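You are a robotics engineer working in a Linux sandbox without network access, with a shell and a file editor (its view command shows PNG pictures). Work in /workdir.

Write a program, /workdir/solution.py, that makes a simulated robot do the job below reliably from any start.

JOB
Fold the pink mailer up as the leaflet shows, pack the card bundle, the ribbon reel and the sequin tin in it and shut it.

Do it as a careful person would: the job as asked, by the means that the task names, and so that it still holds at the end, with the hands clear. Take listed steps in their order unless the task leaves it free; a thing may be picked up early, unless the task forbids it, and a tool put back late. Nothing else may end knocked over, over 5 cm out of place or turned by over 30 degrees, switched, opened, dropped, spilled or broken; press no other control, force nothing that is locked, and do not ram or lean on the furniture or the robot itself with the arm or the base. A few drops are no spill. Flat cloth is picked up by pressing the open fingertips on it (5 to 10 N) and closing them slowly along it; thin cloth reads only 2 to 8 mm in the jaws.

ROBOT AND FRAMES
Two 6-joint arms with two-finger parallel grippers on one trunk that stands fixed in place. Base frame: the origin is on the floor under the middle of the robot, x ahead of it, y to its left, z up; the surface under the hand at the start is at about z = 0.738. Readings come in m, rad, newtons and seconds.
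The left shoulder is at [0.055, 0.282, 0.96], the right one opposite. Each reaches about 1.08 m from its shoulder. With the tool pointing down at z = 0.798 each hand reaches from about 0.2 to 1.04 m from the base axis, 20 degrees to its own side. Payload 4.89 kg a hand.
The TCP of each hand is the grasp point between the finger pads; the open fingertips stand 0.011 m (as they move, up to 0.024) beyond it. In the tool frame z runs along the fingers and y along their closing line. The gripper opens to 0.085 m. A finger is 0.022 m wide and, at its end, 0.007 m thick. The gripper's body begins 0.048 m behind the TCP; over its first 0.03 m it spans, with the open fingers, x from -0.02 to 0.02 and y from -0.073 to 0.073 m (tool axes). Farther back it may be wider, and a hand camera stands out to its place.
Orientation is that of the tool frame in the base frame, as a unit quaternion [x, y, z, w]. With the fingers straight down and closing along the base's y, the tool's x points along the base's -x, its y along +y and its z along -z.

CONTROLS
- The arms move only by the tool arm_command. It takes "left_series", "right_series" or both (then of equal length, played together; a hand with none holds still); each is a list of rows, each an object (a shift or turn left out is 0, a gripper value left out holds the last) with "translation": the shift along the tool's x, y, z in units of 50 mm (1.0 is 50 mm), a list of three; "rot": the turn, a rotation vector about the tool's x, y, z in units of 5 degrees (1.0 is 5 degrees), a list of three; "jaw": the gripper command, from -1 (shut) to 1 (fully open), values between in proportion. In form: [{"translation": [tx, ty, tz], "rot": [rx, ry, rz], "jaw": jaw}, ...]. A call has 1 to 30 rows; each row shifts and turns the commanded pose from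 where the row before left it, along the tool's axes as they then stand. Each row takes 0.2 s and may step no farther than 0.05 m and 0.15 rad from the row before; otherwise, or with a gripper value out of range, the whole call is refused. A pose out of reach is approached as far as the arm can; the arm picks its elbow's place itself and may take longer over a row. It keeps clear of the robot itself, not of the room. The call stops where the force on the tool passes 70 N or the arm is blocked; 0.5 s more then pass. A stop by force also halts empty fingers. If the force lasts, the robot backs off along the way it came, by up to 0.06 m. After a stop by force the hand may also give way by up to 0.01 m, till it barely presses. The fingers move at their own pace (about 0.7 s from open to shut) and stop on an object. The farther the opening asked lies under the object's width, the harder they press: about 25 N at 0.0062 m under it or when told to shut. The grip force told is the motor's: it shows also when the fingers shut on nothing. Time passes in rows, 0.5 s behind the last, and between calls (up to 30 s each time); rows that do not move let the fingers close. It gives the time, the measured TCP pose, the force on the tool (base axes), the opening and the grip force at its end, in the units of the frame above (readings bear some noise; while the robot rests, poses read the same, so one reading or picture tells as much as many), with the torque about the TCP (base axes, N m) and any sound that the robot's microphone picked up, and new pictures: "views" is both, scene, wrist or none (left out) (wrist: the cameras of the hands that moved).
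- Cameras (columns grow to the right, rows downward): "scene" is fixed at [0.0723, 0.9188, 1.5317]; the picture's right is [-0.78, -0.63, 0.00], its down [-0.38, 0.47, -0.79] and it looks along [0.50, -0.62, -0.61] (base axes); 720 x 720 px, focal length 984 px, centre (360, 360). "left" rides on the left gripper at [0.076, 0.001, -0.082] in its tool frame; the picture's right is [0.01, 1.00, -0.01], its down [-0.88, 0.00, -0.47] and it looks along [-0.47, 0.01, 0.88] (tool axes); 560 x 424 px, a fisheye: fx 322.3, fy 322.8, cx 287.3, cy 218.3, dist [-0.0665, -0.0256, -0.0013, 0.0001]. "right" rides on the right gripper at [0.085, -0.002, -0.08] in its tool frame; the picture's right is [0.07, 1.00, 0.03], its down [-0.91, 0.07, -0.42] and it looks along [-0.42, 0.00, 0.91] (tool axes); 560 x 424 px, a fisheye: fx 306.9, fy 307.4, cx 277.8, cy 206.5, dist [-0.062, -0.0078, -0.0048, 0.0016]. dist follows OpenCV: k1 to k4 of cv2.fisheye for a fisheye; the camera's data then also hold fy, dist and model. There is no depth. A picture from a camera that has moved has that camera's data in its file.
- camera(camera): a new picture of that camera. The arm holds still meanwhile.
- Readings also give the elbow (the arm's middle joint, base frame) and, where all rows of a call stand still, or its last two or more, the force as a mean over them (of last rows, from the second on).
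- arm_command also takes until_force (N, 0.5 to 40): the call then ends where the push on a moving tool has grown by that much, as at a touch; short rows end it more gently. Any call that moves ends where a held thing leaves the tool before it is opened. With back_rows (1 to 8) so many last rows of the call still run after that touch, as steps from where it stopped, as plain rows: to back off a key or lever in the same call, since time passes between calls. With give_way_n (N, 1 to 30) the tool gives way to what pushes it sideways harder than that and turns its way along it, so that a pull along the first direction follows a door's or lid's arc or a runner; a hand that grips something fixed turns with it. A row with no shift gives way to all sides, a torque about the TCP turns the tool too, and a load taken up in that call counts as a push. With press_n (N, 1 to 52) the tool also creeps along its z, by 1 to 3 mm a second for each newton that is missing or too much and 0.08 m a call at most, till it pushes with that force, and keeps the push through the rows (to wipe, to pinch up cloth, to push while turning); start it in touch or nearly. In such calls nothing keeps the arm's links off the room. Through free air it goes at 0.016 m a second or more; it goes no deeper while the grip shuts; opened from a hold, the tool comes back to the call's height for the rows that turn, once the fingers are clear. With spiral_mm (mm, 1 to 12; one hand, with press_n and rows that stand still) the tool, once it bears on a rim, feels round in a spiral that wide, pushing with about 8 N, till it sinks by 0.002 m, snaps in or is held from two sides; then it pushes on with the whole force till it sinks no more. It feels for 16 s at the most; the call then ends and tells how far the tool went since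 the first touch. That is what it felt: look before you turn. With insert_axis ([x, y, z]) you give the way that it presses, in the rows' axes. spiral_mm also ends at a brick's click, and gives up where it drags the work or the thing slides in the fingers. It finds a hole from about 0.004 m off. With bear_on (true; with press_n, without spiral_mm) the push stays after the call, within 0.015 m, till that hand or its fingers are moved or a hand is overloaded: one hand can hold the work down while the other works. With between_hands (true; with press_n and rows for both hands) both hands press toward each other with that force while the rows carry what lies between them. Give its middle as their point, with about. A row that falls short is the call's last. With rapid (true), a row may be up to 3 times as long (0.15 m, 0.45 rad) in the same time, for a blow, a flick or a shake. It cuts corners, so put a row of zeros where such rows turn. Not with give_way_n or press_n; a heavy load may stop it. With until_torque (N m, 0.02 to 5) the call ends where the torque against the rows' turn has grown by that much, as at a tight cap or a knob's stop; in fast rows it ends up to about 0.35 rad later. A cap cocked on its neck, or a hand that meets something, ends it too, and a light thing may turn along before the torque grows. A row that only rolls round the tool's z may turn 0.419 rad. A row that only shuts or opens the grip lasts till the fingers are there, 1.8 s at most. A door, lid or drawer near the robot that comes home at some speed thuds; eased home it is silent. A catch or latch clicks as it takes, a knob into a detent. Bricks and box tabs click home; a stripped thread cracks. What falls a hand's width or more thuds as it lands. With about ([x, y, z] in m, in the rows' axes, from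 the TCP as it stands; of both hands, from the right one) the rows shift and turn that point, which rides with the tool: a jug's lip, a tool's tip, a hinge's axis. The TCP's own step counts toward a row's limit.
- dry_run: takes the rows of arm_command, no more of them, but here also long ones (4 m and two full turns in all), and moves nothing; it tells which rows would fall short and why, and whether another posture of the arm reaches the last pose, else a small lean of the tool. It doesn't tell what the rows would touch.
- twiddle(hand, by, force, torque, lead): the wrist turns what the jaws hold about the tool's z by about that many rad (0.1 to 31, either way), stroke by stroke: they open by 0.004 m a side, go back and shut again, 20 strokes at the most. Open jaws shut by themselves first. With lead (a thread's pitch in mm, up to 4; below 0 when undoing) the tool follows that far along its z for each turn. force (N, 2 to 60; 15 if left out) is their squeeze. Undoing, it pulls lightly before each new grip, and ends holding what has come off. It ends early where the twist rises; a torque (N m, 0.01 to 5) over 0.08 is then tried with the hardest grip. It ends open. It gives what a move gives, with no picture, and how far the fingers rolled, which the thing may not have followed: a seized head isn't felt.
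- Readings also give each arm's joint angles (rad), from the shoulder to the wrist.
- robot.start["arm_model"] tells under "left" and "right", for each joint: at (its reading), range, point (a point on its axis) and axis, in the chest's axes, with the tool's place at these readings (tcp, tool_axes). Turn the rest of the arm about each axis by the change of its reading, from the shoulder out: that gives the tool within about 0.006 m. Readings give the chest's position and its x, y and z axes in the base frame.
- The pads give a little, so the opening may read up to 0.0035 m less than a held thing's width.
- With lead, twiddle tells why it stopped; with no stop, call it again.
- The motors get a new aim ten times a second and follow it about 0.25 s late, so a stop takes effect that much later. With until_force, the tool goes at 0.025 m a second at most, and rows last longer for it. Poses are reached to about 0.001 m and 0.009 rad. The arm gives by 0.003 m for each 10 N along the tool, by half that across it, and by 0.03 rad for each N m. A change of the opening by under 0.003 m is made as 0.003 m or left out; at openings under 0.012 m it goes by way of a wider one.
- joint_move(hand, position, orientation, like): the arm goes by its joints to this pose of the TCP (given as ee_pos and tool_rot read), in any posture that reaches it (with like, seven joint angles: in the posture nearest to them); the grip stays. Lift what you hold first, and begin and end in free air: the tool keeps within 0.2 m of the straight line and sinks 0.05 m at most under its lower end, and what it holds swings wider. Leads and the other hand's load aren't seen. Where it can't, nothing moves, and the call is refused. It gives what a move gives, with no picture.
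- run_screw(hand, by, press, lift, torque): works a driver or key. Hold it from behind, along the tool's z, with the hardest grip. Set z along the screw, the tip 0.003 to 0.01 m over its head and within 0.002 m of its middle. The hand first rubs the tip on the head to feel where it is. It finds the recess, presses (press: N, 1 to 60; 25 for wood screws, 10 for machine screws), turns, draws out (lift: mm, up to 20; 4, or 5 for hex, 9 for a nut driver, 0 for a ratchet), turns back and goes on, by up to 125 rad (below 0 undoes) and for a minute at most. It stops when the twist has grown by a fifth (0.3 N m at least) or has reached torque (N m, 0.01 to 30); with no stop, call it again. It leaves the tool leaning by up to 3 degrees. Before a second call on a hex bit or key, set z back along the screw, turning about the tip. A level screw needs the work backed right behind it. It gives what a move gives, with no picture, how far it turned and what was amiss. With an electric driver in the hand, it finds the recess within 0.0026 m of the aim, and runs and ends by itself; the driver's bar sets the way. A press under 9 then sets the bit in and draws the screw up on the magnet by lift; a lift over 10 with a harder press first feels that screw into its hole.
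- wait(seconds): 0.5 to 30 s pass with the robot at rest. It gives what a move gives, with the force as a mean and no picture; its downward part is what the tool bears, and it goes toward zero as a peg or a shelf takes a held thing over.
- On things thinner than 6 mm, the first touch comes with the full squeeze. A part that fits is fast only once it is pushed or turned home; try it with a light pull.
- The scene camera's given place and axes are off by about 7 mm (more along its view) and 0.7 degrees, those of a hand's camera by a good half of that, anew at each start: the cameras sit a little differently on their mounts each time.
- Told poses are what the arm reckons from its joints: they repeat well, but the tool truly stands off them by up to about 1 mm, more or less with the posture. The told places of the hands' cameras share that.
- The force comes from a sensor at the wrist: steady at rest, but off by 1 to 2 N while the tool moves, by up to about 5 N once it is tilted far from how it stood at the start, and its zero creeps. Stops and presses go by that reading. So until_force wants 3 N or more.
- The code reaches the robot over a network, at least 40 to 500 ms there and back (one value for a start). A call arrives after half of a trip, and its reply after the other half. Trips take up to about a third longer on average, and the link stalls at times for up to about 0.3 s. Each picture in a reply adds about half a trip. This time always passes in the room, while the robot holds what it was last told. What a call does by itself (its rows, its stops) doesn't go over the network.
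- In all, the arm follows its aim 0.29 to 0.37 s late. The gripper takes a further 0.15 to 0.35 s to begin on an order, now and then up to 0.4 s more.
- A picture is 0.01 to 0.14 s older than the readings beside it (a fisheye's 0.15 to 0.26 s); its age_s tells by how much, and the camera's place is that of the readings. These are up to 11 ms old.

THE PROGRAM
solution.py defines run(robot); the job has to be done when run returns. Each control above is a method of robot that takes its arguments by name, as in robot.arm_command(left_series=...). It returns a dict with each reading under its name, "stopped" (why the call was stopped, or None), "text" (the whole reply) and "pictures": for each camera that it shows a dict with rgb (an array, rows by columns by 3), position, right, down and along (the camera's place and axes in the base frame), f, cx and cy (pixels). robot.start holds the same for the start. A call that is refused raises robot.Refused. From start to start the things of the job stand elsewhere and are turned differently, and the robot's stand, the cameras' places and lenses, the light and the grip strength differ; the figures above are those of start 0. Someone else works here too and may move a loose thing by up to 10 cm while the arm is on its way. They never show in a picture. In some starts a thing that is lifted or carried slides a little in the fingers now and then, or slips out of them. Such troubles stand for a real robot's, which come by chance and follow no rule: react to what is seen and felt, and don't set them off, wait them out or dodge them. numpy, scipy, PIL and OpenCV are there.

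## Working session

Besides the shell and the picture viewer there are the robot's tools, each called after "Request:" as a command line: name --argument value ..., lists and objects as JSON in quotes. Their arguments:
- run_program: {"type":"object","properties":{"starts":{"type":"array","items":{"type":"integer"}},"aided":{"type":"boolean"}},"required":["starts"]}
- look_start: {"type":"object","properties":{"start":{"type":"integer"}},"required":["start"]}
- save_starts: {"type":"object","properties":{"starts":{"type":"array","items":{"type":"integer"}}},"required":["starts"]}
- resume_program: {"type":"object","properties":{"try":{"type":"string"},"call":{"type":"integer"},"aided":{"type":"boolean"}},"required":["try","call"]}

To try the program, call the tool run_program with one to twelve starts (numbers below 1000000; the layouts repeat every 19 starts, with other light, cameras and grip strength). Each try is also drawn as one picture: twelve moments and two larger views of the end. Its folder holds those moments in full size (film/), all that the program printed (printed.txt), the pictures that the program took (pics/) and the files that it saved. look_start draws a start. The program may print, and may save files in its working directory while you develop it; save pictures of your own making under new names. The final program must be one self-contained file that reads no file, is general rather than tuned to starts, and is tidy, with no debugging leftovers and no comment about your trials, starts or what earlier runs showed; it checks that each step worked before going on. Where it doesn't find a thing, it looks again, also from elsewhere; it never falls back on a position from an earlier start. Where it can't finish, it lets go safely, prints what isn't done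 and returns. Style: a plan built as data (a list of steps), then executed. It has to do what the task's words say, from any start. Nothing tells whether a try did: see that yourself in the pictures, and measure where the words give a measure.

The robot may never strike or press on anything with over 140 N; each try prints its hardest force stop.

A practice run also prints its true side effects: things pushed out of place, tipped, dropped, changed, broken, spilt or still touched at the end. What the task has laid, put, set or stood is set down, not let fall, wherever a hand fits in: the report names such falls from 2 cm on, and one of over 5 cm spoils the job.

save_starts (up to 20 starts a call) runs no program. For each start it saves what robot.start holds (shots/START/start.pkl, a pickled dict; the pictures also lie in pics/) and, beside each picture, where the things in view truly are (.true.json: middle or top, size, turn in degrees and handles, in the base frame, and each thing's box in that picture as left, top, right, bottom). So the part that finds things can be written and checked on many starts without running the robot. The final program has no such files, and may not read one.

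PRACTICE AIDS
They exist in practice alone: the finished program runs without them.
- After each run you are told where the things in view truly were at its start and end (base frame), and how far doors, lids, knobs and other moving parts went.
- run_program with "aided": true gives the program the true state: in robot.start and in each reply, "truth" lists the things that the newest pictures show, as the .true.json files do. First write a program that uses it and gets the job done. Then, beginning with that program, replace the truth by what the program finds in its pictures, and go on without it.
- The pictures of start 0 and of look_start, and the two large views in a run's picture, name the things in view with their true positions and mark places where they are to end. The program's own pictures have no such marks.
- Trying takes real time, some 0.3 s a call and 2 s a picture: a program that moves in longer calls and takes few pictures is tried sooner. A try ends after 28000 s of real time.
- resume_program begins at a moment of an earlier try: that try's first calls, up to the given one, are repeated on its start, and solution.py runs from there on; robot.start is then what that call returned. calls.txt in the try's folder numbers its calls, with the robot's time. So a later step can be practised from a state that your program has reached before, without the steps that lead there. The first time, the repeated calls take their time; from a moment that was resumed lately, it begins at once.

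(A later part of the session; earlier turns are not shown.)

```bash
cd /workdir && wc -l src/*.py && cat src/e_fold.py
```

```text
Vision wired in (h_plan has executor). build.py '*P(0)'; env N=attempts; dev/r = failures summary of newest run.
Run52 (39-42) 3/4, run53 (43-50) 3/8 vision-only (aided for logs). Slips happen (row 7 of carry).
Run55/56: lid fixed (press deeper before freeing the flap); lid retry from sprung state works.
  286 src/a_core.py
  178 src/b_mailer.py
  267 src/c_vision.py
   90 src/c_visiongifts.py
  162 src/d_moves.py
  272 src/e_fold.py
  154 src/f_pack.py
   90 src/g_lid.py
  108 src/g_place.py
   73 src/h_plan.py
 1680 total


# --------------------------------------------------------- the tray's folds

OVERFOLD = 133      # a crease keeps only some of its fold, so walls are folded this far
SETTING_TIME = 6    # and held there for this many seconds


def prise_up(job, side, wall, holding, last, squeeze):
    """Lifts a wall by a cut edge to the angle last. holding(mailer, side, angle) is the hand's pose on the way.

    A flat wall follows by friction alone, so the finger first pushes on the edge with the force squeeze.
    """
    arms, mailer = job.arms, job.mailer
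    panel, edge, normal = cut_edge(mailer, wall, side)
    outward, clear = mailer.axes @ normal, max(0, mailer.folded(panel, edge)[2] - 0.025)
    first = np.degrees(np.arcsin(clear / (abs(edge[0]) - mailer.width / 2)))
    path = [holding(mailer, side, angle) for angle in first + np.linspace(0, 1, 22) ** 2 * (last - first)]
    foot, offset = path[0].shifted(outward * 0.007), -outward * 0.006
    approach(job, {side: foot.shifted(UP * 0.006)}, 0.04)
    if not clear:
        foot = arms.aim[side] if arms.feel(side, -UP * 0.01, 3) else foot
        arms.press(side, -outward, squeeze, [foot.shifted(-UP * 0.001)], 0.003, rest=10)
        offset = foot.at - path[0].at
    arms.move({side: [pose.shifted(offset) for pose in path[1:]]}, step=0.02)
    arms.resync(side)


def pushing(mailer, panel, point, angle, axes):
    """The pose in which shut fingertips, behind a point of a panel, hold it at this angle."""
    inward = mailer.placing(panel, {panel: angle})[0] @ UP
    corner = axes @ (np.tanh(4 * inward @ axes) * [PAD_HALF, PAD_THICK, 0])
    return mailer.pose(mailer.folded(panel, point, {panel: angle}) - corner, axes)


def lifting(mailer, wall, point, angle, lean):
    """The pose in which shut fingers that lean outward have their narrow face under a point of a wall."""
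    out = mailer.hinge(wall)[2]
    axes = tool_axes(out, out, lean)
    return mailer.pose(mailer.folded(wall, point, {wall: angle}) + axes[:, 0] * PAD_HALF, axes)


def cut_edge(mailer, wall, side):
    """Where a long wall is lifted: a panel, a point on its edge, and that edge's normal."""
    if wall == FRONT:
        return FRONT, np.array([-mailer.width / 2 - mailer.height, side * (NOTCH + 0.009), 0]), -U
    tip, root = mailer.outline(("wing", side))[-2:] * (1, 1, 0)
    return ("wing", side), root + 0.62 * (tip - root), unit(np.cross(tip - root, side * UP))


def wing_lift(mailer, side, angle):
    """The pose in which the outer one of two open fingers holds the back wall at this angle by the lid's wing.

    One corner of the fingertip takes the edge off the table. The hand rolls about that corner till
    the other one reaches well below the edge, and turns so that this one takes over.
    """
    _, edge, normal = cut_edge(mailer, BACK, side)
    slant, opening = abs(heading(normal)), 0.07
    roll, yaw = np.interp(angle, (0, 0.7, 4), (0, 2, 22)), np.interp(angle, (4, 8, 50, 85), (slant - 6, slant + 2, slant, 10))
    axes = turn(UP, side * yaw) @ turn(V, 4) @ tool_axes(-side * V, side * V, roll)
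    touch = axes @ (-PAD_HALF, -side * opening / 2, -2 * PAD_HALF * np.tan(np.radians(roll)))
    return mailer.pose(mailer.folded(BACK, edge, {BACK: angle}) - touch, axes, opening)


def front_lift(mailer, side, angle):
    """The pose in which shut fingers hold the front wall at this angle. They change corners as in wing_lift."""
    edge = cut_edge(mailer, FRONT, side)[1]
    roll, yaw = np.interp(angle, (0, 1.5, 8), (0, 2, 16)), np.interp(angle, (8, 13), (6, -2))
    lean, share = np.interp(angle, (18, 50), (0, 20)), np.interp(angle, (45, 80), (0, 1))
    axes = turn(UP, side * yaw) @ turn(-V, lean) @ tool_axes(-U, side * V, roll)
    point = edge + share * np.array([0.22 * mailer.height, side * 0.015, 0])
    return mailer.pose(mailer.folded(FRONT, point, {FRONT: angle}) + axes @ (PAD_HALF, side * PAD_THICK, 0), axes)


def wing_grip(mailer, side, angle):
    """The pose of a hand that has a flat wing in its jaws, with the back wall at this angle."""
    point = [mailer.lid_line + 0.53 * mailer.width, side * (mailer.wing_line + mailer.wing_depth - 0.041), BOARD / 2]
    axes = turn(-V, angle - 90) @ tool_axes(-side * V, side * V, 50)
    return mailer.pose(mailer.folded(BACK, point, {BACK: angle}), axes)


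def share_back_wall(job):
    """The hand that raises the back wall, the pose in which the other one holds the floor, and the room to spare."""
    arms, mailer, choices = job.arms, job.mailer, []
    for side in HAND:
        poses = [wing_lift(mailer, side, angle) for angle in (0, 30, 60, 90)]
        spare = room(job, side, poses + [wing_grip(mailer, side, OVERFOLD + 4)])
        spot = np.array([-0.02, -side * 0.03, BOARD + 0.006])
        home = mailer.axes.T @ arms.homeward(-side, mailer.world(spot))
        for way, lean in product((home, unit(home - side * V)), (20, 5)):
            hold = mailer.pose(spot, tool_axes(way, way, lean))
            gaps = [arms.gap({side: pose, -side: hold}) for pose in poses]
            gaps.append(arms.gap({side: standby(job, side), -side: hold.shifted(UP * 0.1)}))
            choices.append((side, hold, min(spare, arms.slack(-side, [hold]), min(gaps) - 0.01)))
    return max(choices, key=lambda choice: choice[2])


def raise_back_wall(job):
    arms, mailer = job.arms, job.mailer
    side, hold, _ = share_back_wall(job)
    approach(job, {-side: hold})
    arms.bear_down(-side, 36)
    prise_up(job, side, BACK, wing_lift, 85, 9.5)
    arms.move({side: [wing_grip(mailer, side, 90).shifted(mailer.axes @ U * -0.02).opened(0.05)]}, step=0.01)
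    pinch(job, side, wing_grip(mailer, side, 90), "the lid's wing")
    mailer.folds[BACK] = 90
    arms.travel({-side: [arms.aim[-side].backed(0.05), standby(job, -side)]})
    arms.move({side: [wing_grip(mailer, side, angle) for angle in np.linspace(90, OVERFOLD + 4, 7)[1:]]})
    arms.wait(SETTING_TIME)
    arms.move({side: [wing_grip(mailer, side, angle) for angle in np.linspace(OVERFOLD, 78, 8)]})
    arms.set_jaws(side, 0.06)


def raise_front_wall(job):
    arms, mailer, side = job.arms, job.mailer, -job.near
    spot = [mailer.width / 2 - 0.037, -side * 0.01, BOARD + 0.01]
    farthest = min(OVERFOLD - 2, 90 + np.degrees(np.arcsin(min(1, (mailer.width - 0.076) / mailer.height))))
    approach(job, {-side: mailer.pose(spot, tool_axes(-side * V, -side * V, 27))})
    arms.bear_down(-side, 39)
    prise_up(job, side, FRONT, front_lift, 70, 10.5)
    over = [front_lift(mailer, side, angle) for angle in np.linspace(70, farthest, 7)]
    arms.move({side: over[1:]}, step=0.012)
    arms.wait(SETTING_TIME)
    arms.travel({side: over[::-2] + [over[0].shifted(mailer.axes @ U * -0.01)]}, step=0.03)


def ear_sweep(mailer, ear):
    """The poses in which a fingertip swings an ear in, well past square, keeping clear of the lid's wing."""
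    kind, side = ear
    end, dodges = (1, (20, 20, 28)) if kind == "back ear" else (-1, (15, 5, -5))
    point = [end * (mailer.width / 2 + mailer.height - 0.033), side * (mailer.ear_line + mailer.ear_length - 0.014), 0]
    poses = []
    for angle in (-35, 0, 25, 50, 75, 100, 120, 140, 160):
        dodge, lean = (np.interp(angle, (0, 100, 150), values) for values in (dodges, (47, 47, 30)))
        axes = turn(-end * V, dodge) @ tool_axes(toward(side * 120), side * V, lean)
        poses.append(pushing(mailer, ear, point, angle, axes))
    return poses


def bracing(mailer, side):
    """The pose of a hand just over the floor, with its linkage spread to keep the long walls from passing upright."""
    return mailer.pose([0, side * 0.03, BOARD + 0.009], tool_axes(side * V, side * V, 15), mailer.width + 0.008 - 2 * HEEL)


def fold_ears(job, side):
    arms, mailer = job.arms, job.mailer
    ears = [("back ear", side), ("front ear", side)]
    beside = mailer.pose([0, side * (mailer.length / 2 + 0.1), mailer.height], tool_axes(toward(side * 120), side * V, 40))
    approach(job, {-side: bracing(mailer, -side), side: beside})
    arms.bear_down(-side, 30)
    for ear in ears:
        if mailer.folds.get(ear, 0) < 80:
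            sweep = ear_sweep(mailer, ear)
            arms.travel({side: [beside, sweep[0].shifted(mailer.axes @ (0, side * 0.05, 0.025)), sweep[0]]})
            arms.move({side: sweep[1:]}, step=0.015)
            arms.wait(SETTING_TIME / 2)
            arms.move({side: sweep[-2:-6:-1]}, step=0.03)
            mailer.folds[ear] = 88
            arms.travel({side: [sweep[-5].backed(0.06)]})


def front_grip(mailer, side, angle):
    """The pose of a hand that has the front wall in its jaws at this angle."""
    spot = mailer.folded(FRONT, [-mailer.width / 2 - mailer.height + 0.032, side * 0.04, BOARD / 2], {FRONT: angle})
    return mailer.pose(spot, turn(V, angle - 90) @ tool_axes(side * V, side * V, 10))


def raise_side_wall(job, side):
    """The other hand tips the mailer by its front wall, so that a fingertip gets under the side panel."""
    arms, mailer = job.arms, job.mailer
    wall, out = ("outer", side), side * V

    def under(angle, inset):
        return lifting(mailer, wall, out * (mailer.side_end - inset), angle, 35)

    *grips, grip = (front_grip(mailer, -side, angle) for angle in np.linspace(mailer.folds[FRONT], 77, 4))
    approach(job, {-side: grips[0].opened(0.06), side: under(6.5, -0.02)})
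    pinch(job, -side, grips[0], "the front wall")
    pivot, tilt = mailer.world(-out * mailer.roll_line), turn(mailer.axes @ U, side * 5.5)
    arms.move({-side: [*grips, grip, Pose(pivot + tilt @ (grip.at - pivot), tilt @ grip.axes)]}, step=0.006)
    arms.move({side: [under(9, 0.012)]}, step=0.015)
    arms.move({side: [under(angle, 0.018) for angle in (20, 35, 50, 65, 80, 92, 102)],
               -side: [arms.aim[-side], grip]}, step=0.015)
    arms.wait(SETTING_TIME / 2)
    arms.move({side: [under(75, 0.018), under(48, 0.015), under(40, -0.03)]}, step=0.03)
    arms.set_jaws(-side, 0.03)


def square_walls(job, side):
    """Fingertips on the two ears of this side draw the long walls upright, in two strokes, and keep them so."""
    arms, mailer = job.arms, job.mailer
    over = mailer.pose([0, side * mailer.ear_line, mailer.height + 0.016], tool_axes(side * V), OPEN)
    approach(job, {side: over}, 0.07)
    for force, openings in ((7, (0.07, 0.055)), (10, (0.07, 0.055, 0.04, 0.028))):
        arms.travel({side: [over.opened(None).backed(0.015)]})
        arms.travel({side: [over.backed(0.015)] * 4 + [over]})
        arms.press(side, -UP, 10, [], 0.002, rest=6)
        for opening in openings:
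            arms.press(side, -UP, force, [arms.aim[side].opened(opening)], 0.002, rest=4)
        arms.resync(side)
    arms.press(side, -UP, 18, [], 0.002, rest=6)
    if mailer.local(arms.tip(side))[2] < mailer.height - 0.03 or arms.opening(side) > 0.045:
        raise Failed("the fingertips missed the ears")
    # The ears now stand on the floor, and the walls lean in too far for a rim to fit between them.
    arms.resync(side)
    level = arms.aim[side].at[2] + 0.005
    for _ in range(3):
        arms.move({side: [arms.aim[side].shifted(UP * (level - arms.pose(side).at[2]))]}, step=0.002)


def rolling(mailer, side, angle):
    """The pose in which the inner one of two open fingers has a side wall rolled in by this angle in all."""
    folds = {("outer", side): min(angle, 90), ("rim", side): np.clip(angle - 90, 0, 90),
             ("inner", side): max(angle - 180, 0)}
    reach = np.interp(angle, (190, 235), (0.04, min(mailer.height - 0.011, 0.058)))
    back_of_finger = PAD_THICK * (angle <= 180)
    touch = mailer.folded(("inner", side), side * (mailer.roll_line + RIM + reach + back_of_finger) * V, folds)
    opening = 0.058 if angle <= 180 else mailer.length / 2 + 0.008 - side * touch[1]
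    axes = turn(-V, 8) @ tool_axes(-U, side * V, max(0, 90 - angle) / 2)
    return mailer.pose(touch + side * axes[:, 1] * (back_of_finger + opening / 2) + UP * 0.0025, axes, opening)


def scooping(mailer, side, angle):
    """The pose in which the outer finger holds a side wall that is already creased at this angle, and the other is over it."""
    axes = turn(-V, 8) @ tool_axes(-U, side * V, np.interp(angle, (45, 90), (50, 35)))
    touch = mailer.folded(("outer", side), side * (mailer.roll_line - 0.015) * V, {("outer", side): angle})
    return mailer.pose(touch - side * axes[:, 1] * OPEN / 2, axes, OPEN)


def side_grip(mailer, side, depth):
    """The pose of a hand that has a double side wall this deep in its jaws."""
    return mailer.pose([0, side * mailer.ear_line, mailer.height - depth], tool_axes(-U, -U, 8))


def roll_side_wall(job, side):
    arms, mailer = job.arms, job.mailer
    other_done = mailer.rolled(-side)
    if mailer.rolled(side):
        return
    if other_done:
        approach(job, {-side: side_grip(mailer, -side, 0.03).opened(0.03)})
        arms.set_jaws(-side, 0)
    else:
        square_walls(job, -side)
    mailer.folds.update({FRONT: 88, BACK: 88})
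    if mailer.springy(("rim", side)):
        path = [scooping(mailer, side, angle) for angle in range(30, 91, 15)] + [rolling(mailer, side, 185)]
    else:
        path = [rolling(mailer, side, angle) for angle in range(30, 171, 20)]
    clicks = arms.clicks
    arms.travel({side: [path[0].backed(0.1).shifted(UP * 0.1), path[0].backed(0.1), path[0]]})
    arms.move({side: path[1:]}, step=0.01)
    mailer.folds.update({("outer", side): 52, ("rim", side): 35, ("inner", side): 70})
    arms.move({side: [rolling(mailer, side, angle) for angle in range(185, 246, 15)]}, step=0.005)
    deep = side_grip(mailer, side, min(mailer.height - 0.012, 0.057))
    for _ in range(3):
        arms.move({side: [deep]}, step=0.002, rest=4)
        arms.feel(side, -UP * 0.016, 26)
        if arms.clicks - clicks >= 2:
            break
        arms.move({side: [deep.opened(0.025)]}, step=0.004)
    over = side_grip(mailer, side, -0.012)
    arms.set_jaws(side, 0.03)
    arms.travel({side: [over.opened(0.03), over.shifted(mailer.axes @ V * -side * 0.002)]}, rest=3)
    arms.feel(side, -UP * 0.02, 8)
    arms.press(side, -UP, 42, [], 0.002, rest=8)
    arms.travel({side: [over.backed(0.02)]})
    if other_done:
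        arms.set_jaws(-side, 0.03)
    if arms.clicks == clicks:
        raise Failed("the side wall's tabs did not click home")
    mailer.folds.update({FRONT: 90, BACK: 89, **{(kind, side): 90 for kind in ("front ear", "back ear", "rim", "inner")}})
```

```bash
cd /workdir && cat src/a_core.py src/b_mailer.py
```

```text
"""Folds a roll-end mailer from its flat blank, packs three gifts in it and shuts it."""
import re
from contextlib import suppress
from dataclasses import dataclass, field, replace
from itertools import product
from typing import Callable, NamedTuple, Optional

import cv2
import numpy as np
from scipy import ndimage, signal
from scipy.optimize import least_squares
from scipy.spatial.transform import Rotation

# Lengths are in metres, forces in newtons and angles in degrees.
# The mailer's frame lies on the table under the middle of its floor: U points
# from the front wall to the back wall and V to the left. A side is +1 (left) or -1.
U, V, UP = np.eye(3)
LEFT, RIGHT = 1, -1
HAND = {LEFT: "left", RIGHT: "right"}

OPEN = 0.085            # widest opening of the jaws
PAD_HALF = 0.011        # half the width of a finger
PAD_THICK = 0.007       # thickness of a fingertip
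HEEL = 0.032            # how far a finger's linkage stands out behind its pad
CAMERA = (0.08, 0, -0.08)    # about where a hand's camera sits in its tool frame
TABLE = 0.738           # about how high the table is
TRAY = 0.006            # thickness of the gifts' tray
BOARD = 0.0025          # thickness of the card
NOTCH = 0.011           # radius of the thumb notch in the front wall
RIM = 0.0066            # width of the strip on top of a double side wall


class Failed(Exception):
    """A step did not come out as it should."""


# ---------------------------------------------------------------- geometry

def unit(vector):
    vector = np.asarray(vector, float)
    return vector / np.linalg.norm(vector)


def turn(axis, degrees):
    return Rotation.from_rotvec(unit(axis) * np.radians(degrees)).as_matrix()


def heading(vector):
    return float(np.degrees(np.arctan2(vector[1], vector[0])))


def toward(degrees):
    return turn(UP, degrees) @ U


def wrapped(degrees, period=360.0):
    return (degrees + period / 2) % period - period / 2


def tool_axes(camera_side, lean_to=U, lean=0.0):
    """Fingers down, the camera on the given side, and the wrist leant over toward lean_to."""
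    x = unit(camera_side)
    upright = np.column_stack([x, np.cross(-UP, x), -UP])
    return turn(np.cross(UP, lean_to), lean) @ upright


def tilt_and_heading(axes):
    """The rotation vector that leans upright fingers to these axes, and the heading of the camera before that."""
    tilt = Rotation.align_vectors([axes[:, 2]], [-UP])[0]
    return tilt.as_rotvec(), heading(tilt.inv().apply(axes[:, 0]))


def tip_length(opening):
    """How far the fingertips stand beyond the TCP at this opening."""
    return np.sqrt(0.0575 ** 2 - (opening / 2 - 0.0056) ** 2) - 0.0331


class Pose(NamedTuple):
    """A place and axes of the TCP in the base frame, and the opening asked (None keeps it)."""
    at: np.ndarray
    axes: np.ndarray
    opening: Optional[float] = None

    def shifted(self, by):
        return self._replace(at=self.at + by)

    def backed(self, distance):
        return self.shifted(-distance * self.axes[:, 2])

    def opened(self, opening):
        return self._replace(opening=opening)


def tip_pose(point, axes, opening=0.0):
    """The pose that has the middle between the fingertips at this point."""
    return Pose(np.asarray(point, float) - axes[:, 2] * tip_length(opening), axes, opening)


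# -------------------------------------------------------------------- arms

class Arms:
    """Plays paths of poses as rows of arm_command, and keeps track of the commanded poses."""

    WRIST, LINK, OFFSET = 0.242, 0.100, 0.133    # TCP to wrist, wrist link, sideways offset
    BONE = 0.41                                  # length of the upper arm and of the forearm
    FOLDED, STRETCHED = 0.19, 0.805              # usable distances from shoulder to forearm's end
    GIVE = 0.0004                                # how far the fingertips give sideways for each newton

    def __init__(self, robot):
        self.robot = robot
        self.reply = robot.start
        self.clicks = 0
        self.aim = {side: self.pose(side) for side in HAND}
        chest = np.array(robot.start["chest position"])
        self.base = {side: chest + robot.start["arm_model"][name]["point"][0] for side, name in HAND.items()}

    def pose(self, side):
        name = HAND[side]
        return Pose(np.array(self.reply[name + "_ee_pos"]),
                    Rotation.from_quat(self.reply[name + "_tool_rot"]).as_matrix())

    def force(self, side):
        return np.array(self.reply[HAND[side] + "_ft_force"])

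    def opening(self, side):
        return self.reply[HAND[side] + "_opening"]

    def gripping(self, side):
        return self.opening(side) > 0.0005 and self.reply[HAND[side] + "_finger_force"] > 5

    def tip(self, side):
        pose = self.pose(side)
        return pose.at + pose.axes[:, 2] * tip_length(self.opening(side))

    def homeward(self, side, point):
        """The level direction from a point to this arm's base."""
        return unit((self.base[side] - point) * [1, 1, 0])

    def posture(self, side, pose):
        """Where the wrist's middle and the forearm's end are with the hand at this pose, and how far it is rolled."""
        wrist = pose.at - self.WRIST * pose.axes[:, 2]
        out = wrist - self.base[side]
        swing = np.degrees(np.arcsin(min(1.0, self.OFFSET / np.hypot(*out[:2]))))
        across = toward(heading(out) + side * swing + 90)
        link = -unit(np.cross(pose.axes[:, 2], across))
        return wrist, wrist + side * self.OFFSET * across + self.LINK * link, heading(link @ pose.axes)

    def slack(self, side, poses):
        """How much reach is to spare at the worst of these poses; below 0 it is out of reach."""
        spare = []
        for pose in poses:
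            wrist, forearm, roll = self.posture(side, pose)
            span = np.linalg.norm(forearm - self.base[side])
            spare += [self.STRETCHED - span, span - self.FOLDED, (170 - abs(roll)) * 0.003,
                      np.hypot(*(wrist - self.base[side])[:2]) - self.FOLDED]
        return min(spare)

    def easiest(self, side, choices):
        """The first of these lists of poses that is well within reach, or else the one that comes nearest."""
        return max(choices, key=lambda poses: min(self.slack(side, poses), 0.02))

    def within_reach(self, side, pose):
        """A pose in free air, shifted toward the arm's base or away from it as far as it takes to reach it."""
        home = self.homeward(side, pose.at)
        shifted = (pose.shifted(home * nearer) for nearer in sorted(np.arange(-0.06, 0.15, 0.005), key=abs))
        return next((each for each in shifted if self.slack(side, [each]) >= 0), pose)

    def bulk(self, side, pose):
        """The middles and radii of balls that cover the hand and the forearm."""
        wrist, forearm, _ = self.posture(side, pose)
        half = (forearm - self.base[side]) / 2
        rise = unit(np.cross(np.cross(half, UP), half)) * np.sqrt(max(0.0, self.BONE ** 2 - half @ half))
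        finger = (pose.opening or 0.0) / 2
        hand = np.array([(0, 0, -0.1, 0.043), (0, 0, -0.16, 0.043), (*CAMERA, 0.03), (-0.045, 0, -0.12, 0.02)] + [
            (0, way * y, z, radius) for way in (-1, 1)
            for y, z, radius in ((finger + 0.003, 0.008, 0.012), (finger + 0.016, -0.035, 0.02), (0.047, -0.07, 0.02))])
        arm = np.vstack([np.linspace(wrist, forearm, 4), np.linspace(forearm, forearm - half + rise, 7)])
        return np.vstack([pose.at + hand[:, :3] @ pose.axes.T, arm]), np.append(hand[:, 3], np.full(len(arm), 0.055))

    def gap(self, poses):
        """How far apart the two arms are at {side: pose}."""
        (left, left_radii), (right, right_radii) = (self.bulk(side, poses[side]) for side in HAND)
        return (np.linalg.norm(left[:, None] - right, axis=2) - left_radii[:, None] - right_radii).min()

    def resync(self, *sides):
        for side in sides:
            self.aim[side] = self.pose(side)

    def _leg(self, side, start, goal):
        """The place, tilt and heading at the start, and their change, with the wrist rolling the way that it can."""
        first, last = (np.hstack([pose.at, *tilt_and_heading(pose.axes)]) for pose in (start, goal))
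        change, roll = last - first, self.posture(side, goal)[2] - self.posture(side, start)[2]
        change[6] = roll + wrapped(change[6] - roll)
        return first, change

    def steps(self, paths, step):
        """Cuts paths into one pose a row. The hands reach the poses of the same number together."""
        steps = {side: [self.aim[side]] for side in paths}
        for index in range(max(map(len, paths.values()))):
            goals = {side: path[min(index, len(path) - 1)] for side, path in paths.items()}
            legs = {side: self._leg(side, steps[side][-1], goal) for side, goal in goals.items()}
            count = 1 + int(max(max(np.linalg.norm(change[:3]) / step,
                                    (np.linalg.norm(change[3:6]) + np.radians(abs(change[6]))) / 0.148)
                                for _, change in legs.values()))
            for side, (first, change) in legs.items():
                for state in np.linspace(first, first + change, count + 1)[1:]:
                    axes = Rotation.from_rotvec(state[3:6]).as_matrix() @ tool_axes(toward(state[6]))
                    steps[side].append(Pose(state[:3], axes, goals[side].opening))
        return {side: poses[1:] for side, poses in steps.items()}

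    def _row(self, side, goal):
        at, axes, _ = self.aim[side]
        row = {"translation": (axes.T @ (goal.at - at) / 0.05).tolist(),
               "rot": (Rotation.from_matrix(axes.T @ goal.axes).as_rotvec(degrees=True) / 5).tolist()}
        if goal.opening is not None:
            row["jaw"] = float(np.clip(2 * goal.opening / OPEN - 1, -1, 1))
        self.aim[side] = goal.opened(None)
        return row

    def _take(self, reply):
        self.reply = reply
        self.clicks += reply["text"].count("click")

    def move(self, paths, step=0.045, rest=0, views=None, carrying=False, **options):
        """Moves the hands along {side: poses}, by at most step a row, and then rests for some rows.

        Gives True if until_force ended the move.
        """
        steps = {side: poses + (poses or [self.aim[side]])[-1:] * rest
                 for side, poses in self.steps(paths, step).items()}
        total = max(map(len, steps.values()))
        for first in range(0, total, 30):
            series = {HAND[side] + "_series": [self._row(side, pose) for pose in poses[first:first + 30]]
                      for side, poses in steps.items()}
            if views and first + 30 >= total:
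                series["views"] = views
            try:
                self._take(self.robot.arm_command(**series, **options))
            except self.robot.Refused as refusal:
                self.resync(*HAND)
                raise Failed(str(refusal)) from refusal
            stopped = self.reply["stopped"] or ("out of reach" in self.reply["text"] and "a pose was out of reach")
            if not stopped:
                continue
            self.resync(*HAND)
            if "until_force" in options and "as much as was asked" in stopped:
                return True
            if carrying or "left the tool" not in stopped:
                raise Failed(stopped)
            # Card that only lay against both fingers has come off them: go on.
            done = first + int(re.search(r"row (\d+)", stopped + " row 1").group(1)) - 1
            remaining = {side: poses[min(done, total - 1):] for side, poses in steps.items()}
            return self.move(remaining, step * 1.01, 0, views, **options)
        return False

    def travel(self, paths, **options):
        """A move that ends in free air, where the readings tell the commanded poses anew."""
        self.move(paths, **options)
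        self.resync(*paths)

    def feel(self, side, shift, force, step=0.002):
        """Moves a hand straight until it touches; gives whether it did."""
        return self.move({side: [self.aim[side].shifted(shift)]}, step=step, until_force=force)

    def press(self, side, way, force, path, step, **options):
        """Plays a path while the hand keeps up a push in the given direction."""
        self.move({side: path}, step=step, press_n=force, insert_axis=(self.aim[side].axes.T @ way).tolist(), **options)

    def bear_down(self, side, force):
        """Presses a hand straight down from just over the work, and leaves it pressing."""
        idle, path = self.force(side), []
        for _ in range(4):
            self.press(side, -UP, force, path, 0.002, rest=4, bear_on=True)
            self.resync(side)
            felt = self.force(side) - idle
            if felt[2] > 0.7 * force and np.hypot(*felt[:2]) < 0.1 * force:
                return
            path = [self.aim[side].shifted(felt * [1, 1, 0] * self.GIVE)]
        if felt[2] < 0.7 * force:
            raise Failed("the holding hand found nothing to press on")

    def set_jaws(self, side, opening):
        self.move({side: [self.aim[side].opened(opening)]})

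    def wait(self, seconds):
        self._take(self.robot.wait(seconds=seconds))


# ------------------------------------------------------------------ mailer

@dataclass
class Mailer:
    """The mailer as rigid panels on hinges. A point is named by where it lies in the flat blank."""
    origin: np.ndarray      # on the table, under the middle of the floor
    yaw: float
    length: float           # of the floor, along V
    width: float            # of the floor, along U
    height: float
    folds: dict = field(default_factory=dict)    # {panel: angle of its crease}

    @property
    def axes(self):
        return turn(UP, self.yaw)

    @property
    def ear_line(self):
        return self.length / 2 - 0.0032

    @property
    def ear_length(self):
        return 0.462 * self.width

    @property
    def roll_line(self):
        return self.length / 2 + self.height - 0.0005

    @property
    def side_end(self):
        return self.roll_line + RIM + self.height - 0.0015

    @property
    def lid_line(self):
        return self.width / 2 + self.height - 0.0005

    @property
    def tuck_line(self):
        return self.lid_line + self.width - 0.003

    @property
    def tuck_length(self):
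        return self.height - 0.006

    @property
    def wing_line(self):
        return self.length / 2 - 0.0108

    @property
    def wing_depth(self):
        return self.height - 0.01

    @property
    def top(self):
        """The height of the highest corner."""
        return max(self.folded(panel, self.outline(panel))[:, 2].max() for panel in PANELS)

    def rolled(self, side):
        return self.folds.get(("rim", side)) == 90

    def springy(self, panel):
        """Whether a panel has been bent and is not locked by a rolled side wall."""
        if panel in (FRONT, BACK):
            return panel in self.folds and not any(map(self.rolled, HAND))
        return BACK in self.folds if panel == LID else panel in self.folds and not self.rolled(panel[1])

    def hinge(self, panel):
        """A panel's parent, a point of its crease and the way it runs from there. A panel is (kind, side)."""
        kind, side = panel
        return {
            "front": (None, -self.width / 2 * U, -U),
            "back": (None, self.width / 2 * U, U),
            "lid": (BACK, self.lid_line * U, U),
            "tuck": (LID, self.tuck_line * U, U),
            "wing": (LID, side * self.wing_line * V, side * V),
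            "front ear": (FRONT, side * self.ear_line * V, side * V),
            "back ear": (BACK, side * self.ear_line * V, side * V),
            "outer": (None, side * self.length / 2 * V, side * V),
            "rim": (("outer", side), side * self.roll_line * V, side * V),
            "inner": (("rim", side), side * (self.roll_line + RIM) * V, side * V),
        }[kind]

    def outline(self, panel):
        """The corners of a panel, or for None of the floor, in the flat blank."""
        kind, side = panel or ("floor", 0)
        wall, height, width, ear, wing = self.width / 2, self.height, self.width, self.ear_length, self.wing_depth
        quarter = np.radians([0, 22, 45, 68, 90])
        ear_shape = [(wall + 0.002, 0), (wall + 0.003, ear), (wall + height - 0.018, ear),
                     (wall + height - 0.0045, 0.55 * ear), (wall + height - 0.002, 0)]
        wing_shape = [(0.001, 0), (0.09 * width, 0.41 * wing), (0.24 * width, 0.74 * wing), (0.44 * width, wing),
                      (0.75 * width, wing), (width - 0.009, 0)]
        tuck_shape = [(0, 0), *zip(self.tuck_length - 0.014 * (1 - np.sin(quarter)), 0.014 * (np.cos(quarter) - 1))]
        half = np.array({
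            "floor": [(-wall, self.length / 2), (wall, self.length / 2)],
            "front": [(-wall, self.ear_line), (-wall - height, self.ear_line)],
            "back": [(wall, self.ear_line), (self.lid_line, self.ear_line)],
            "lid": [(self.lid_line, self.wing_line), (self.tuck_line, self.wing_line)],
            "tuck": np.add(tuck_shape, (self.tuck_line, self.wing_line - 0.005)),
            "wing": np.add(wing_shape, (self.lid_line, self.wing_line)),
            "front ear": np.add(ear_shape, (0, self.ear_line)) * (-1, 1),
            "back ear": np.add(ear_shape, (0, self.ear_line)),
            "outer": [(wall + 0.001, self.length / 2), (wall + 0.001, self.roll_line)],
            "rim": [(wall - 0.001, self.roll_line), (wall - 0.001, self.roll_line + RIM)],
            "inner": [(wall - 0.003, self.roll_line + RIM), (wall - 0.0057, self.side_end)],
        }[kind])
        if not side:
            half = np.vstack([half, half[::-1] * (1, -1)])
        elif kind in ("outer", "rim", "inner"):
            half = np.vstack([half, half[::-1] * (-1, 1)])
        return np.column_stack([half * (1, side or 1), np.full(len(half), BOARD / 2)])

    def placing(self, panel, folds=None):
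        """The turn and shift that take a panel from the flat blank to where these folds put it."""
        folds = {**self.folds, **(folds or {})}
        axes, shift = np.eye(3), np.zeros(3)
        while panel is not None:
            parent, point, outward = self.hinge(panel)
            if folds.get(panel):
                pivot = point + UP * BOARD / 2
                fold = turn(np.cross(outward, UP), folds[panel])
                axes, shift = fold @ axes, fold @ (shift - pivot) + pivot
            panel = parent
        return axes, shift

    def folded(self, panel, points, folds=None):
        """Where points of a panel lie in the mailer's frame."""
        axes, shift = self.placing(panel, folds)
        return np.asarray(points, float) @ axes.T + shift

    def world(self, points):
        return self.origin + np.asarray(points, float) @ self.axes.T

    def local(self, points):
        return (np.asarray(points, float) - self.origin) @ self.axes

    def distances(self, points):
        """About how far these points of the base frame are from the card."""
        each = []
        for panel in PANELS:
            (axes, shift), corners = self.placing(panel), self.outline(panel)
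            flat = (self.local(points) - shift) @ axes
            each.append(np.linalg.norm(flat - np.clip(flat, corners.min(axis=0), corners.max(axis=0)), axis=-1))
        return np.min(each, axis=0)

    def pose(self, point, axes, opening=0.0):
        """As tip_pose, for a point and axes in the mailer's frame."""
        return tip_pose(self.world(point), self.axes @ axes, opening)


USUAL_MAILER = 0.196, 0.121, 0.07
FRONT, BACK, LID, TUCK = ("front", 0), ("back", 0), ("lid", 0), ("tuck", 0)
PANELS = [None, FRONT, BACK, LID, TUCK] + [
    (kind, side) for kind in ("wing", "front ear", "back ear", "outer", "rim", "inner") for side in HAND]


@dataclass
class Gift:
    """A thing to pack: a flat block or a flat disc."""
    name: str
    top: np.ndarray         # the middle of its upper face
    length: float
    width: float
    yaw: Optional[float]    # of its length; None for a disc

    def distances(self, points):
        """How far these points of the base frame are from it."""
        offsets = (points - self.top) @ turn(UP, self.yaw or 0)
        if self.yaw is None:
            beyond = [np.hypot(offsets[:, 0], offsets[:, 1]) - self.width / 2]
        else:
            beyond = [abs(offsets[:, 0]) - self.length / 2, abs(offsets[:, 1]) - self.width / 2]
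        return np.linalg.norm(np.maximum([*beyond, offsets[:, 2]], 0), axis=0)


GIFTS = BUNDLE, REEL, TIN = "card bundle", "ribbon reel", "sequin tin"
GIFT_HEIGHT = 0.017
```

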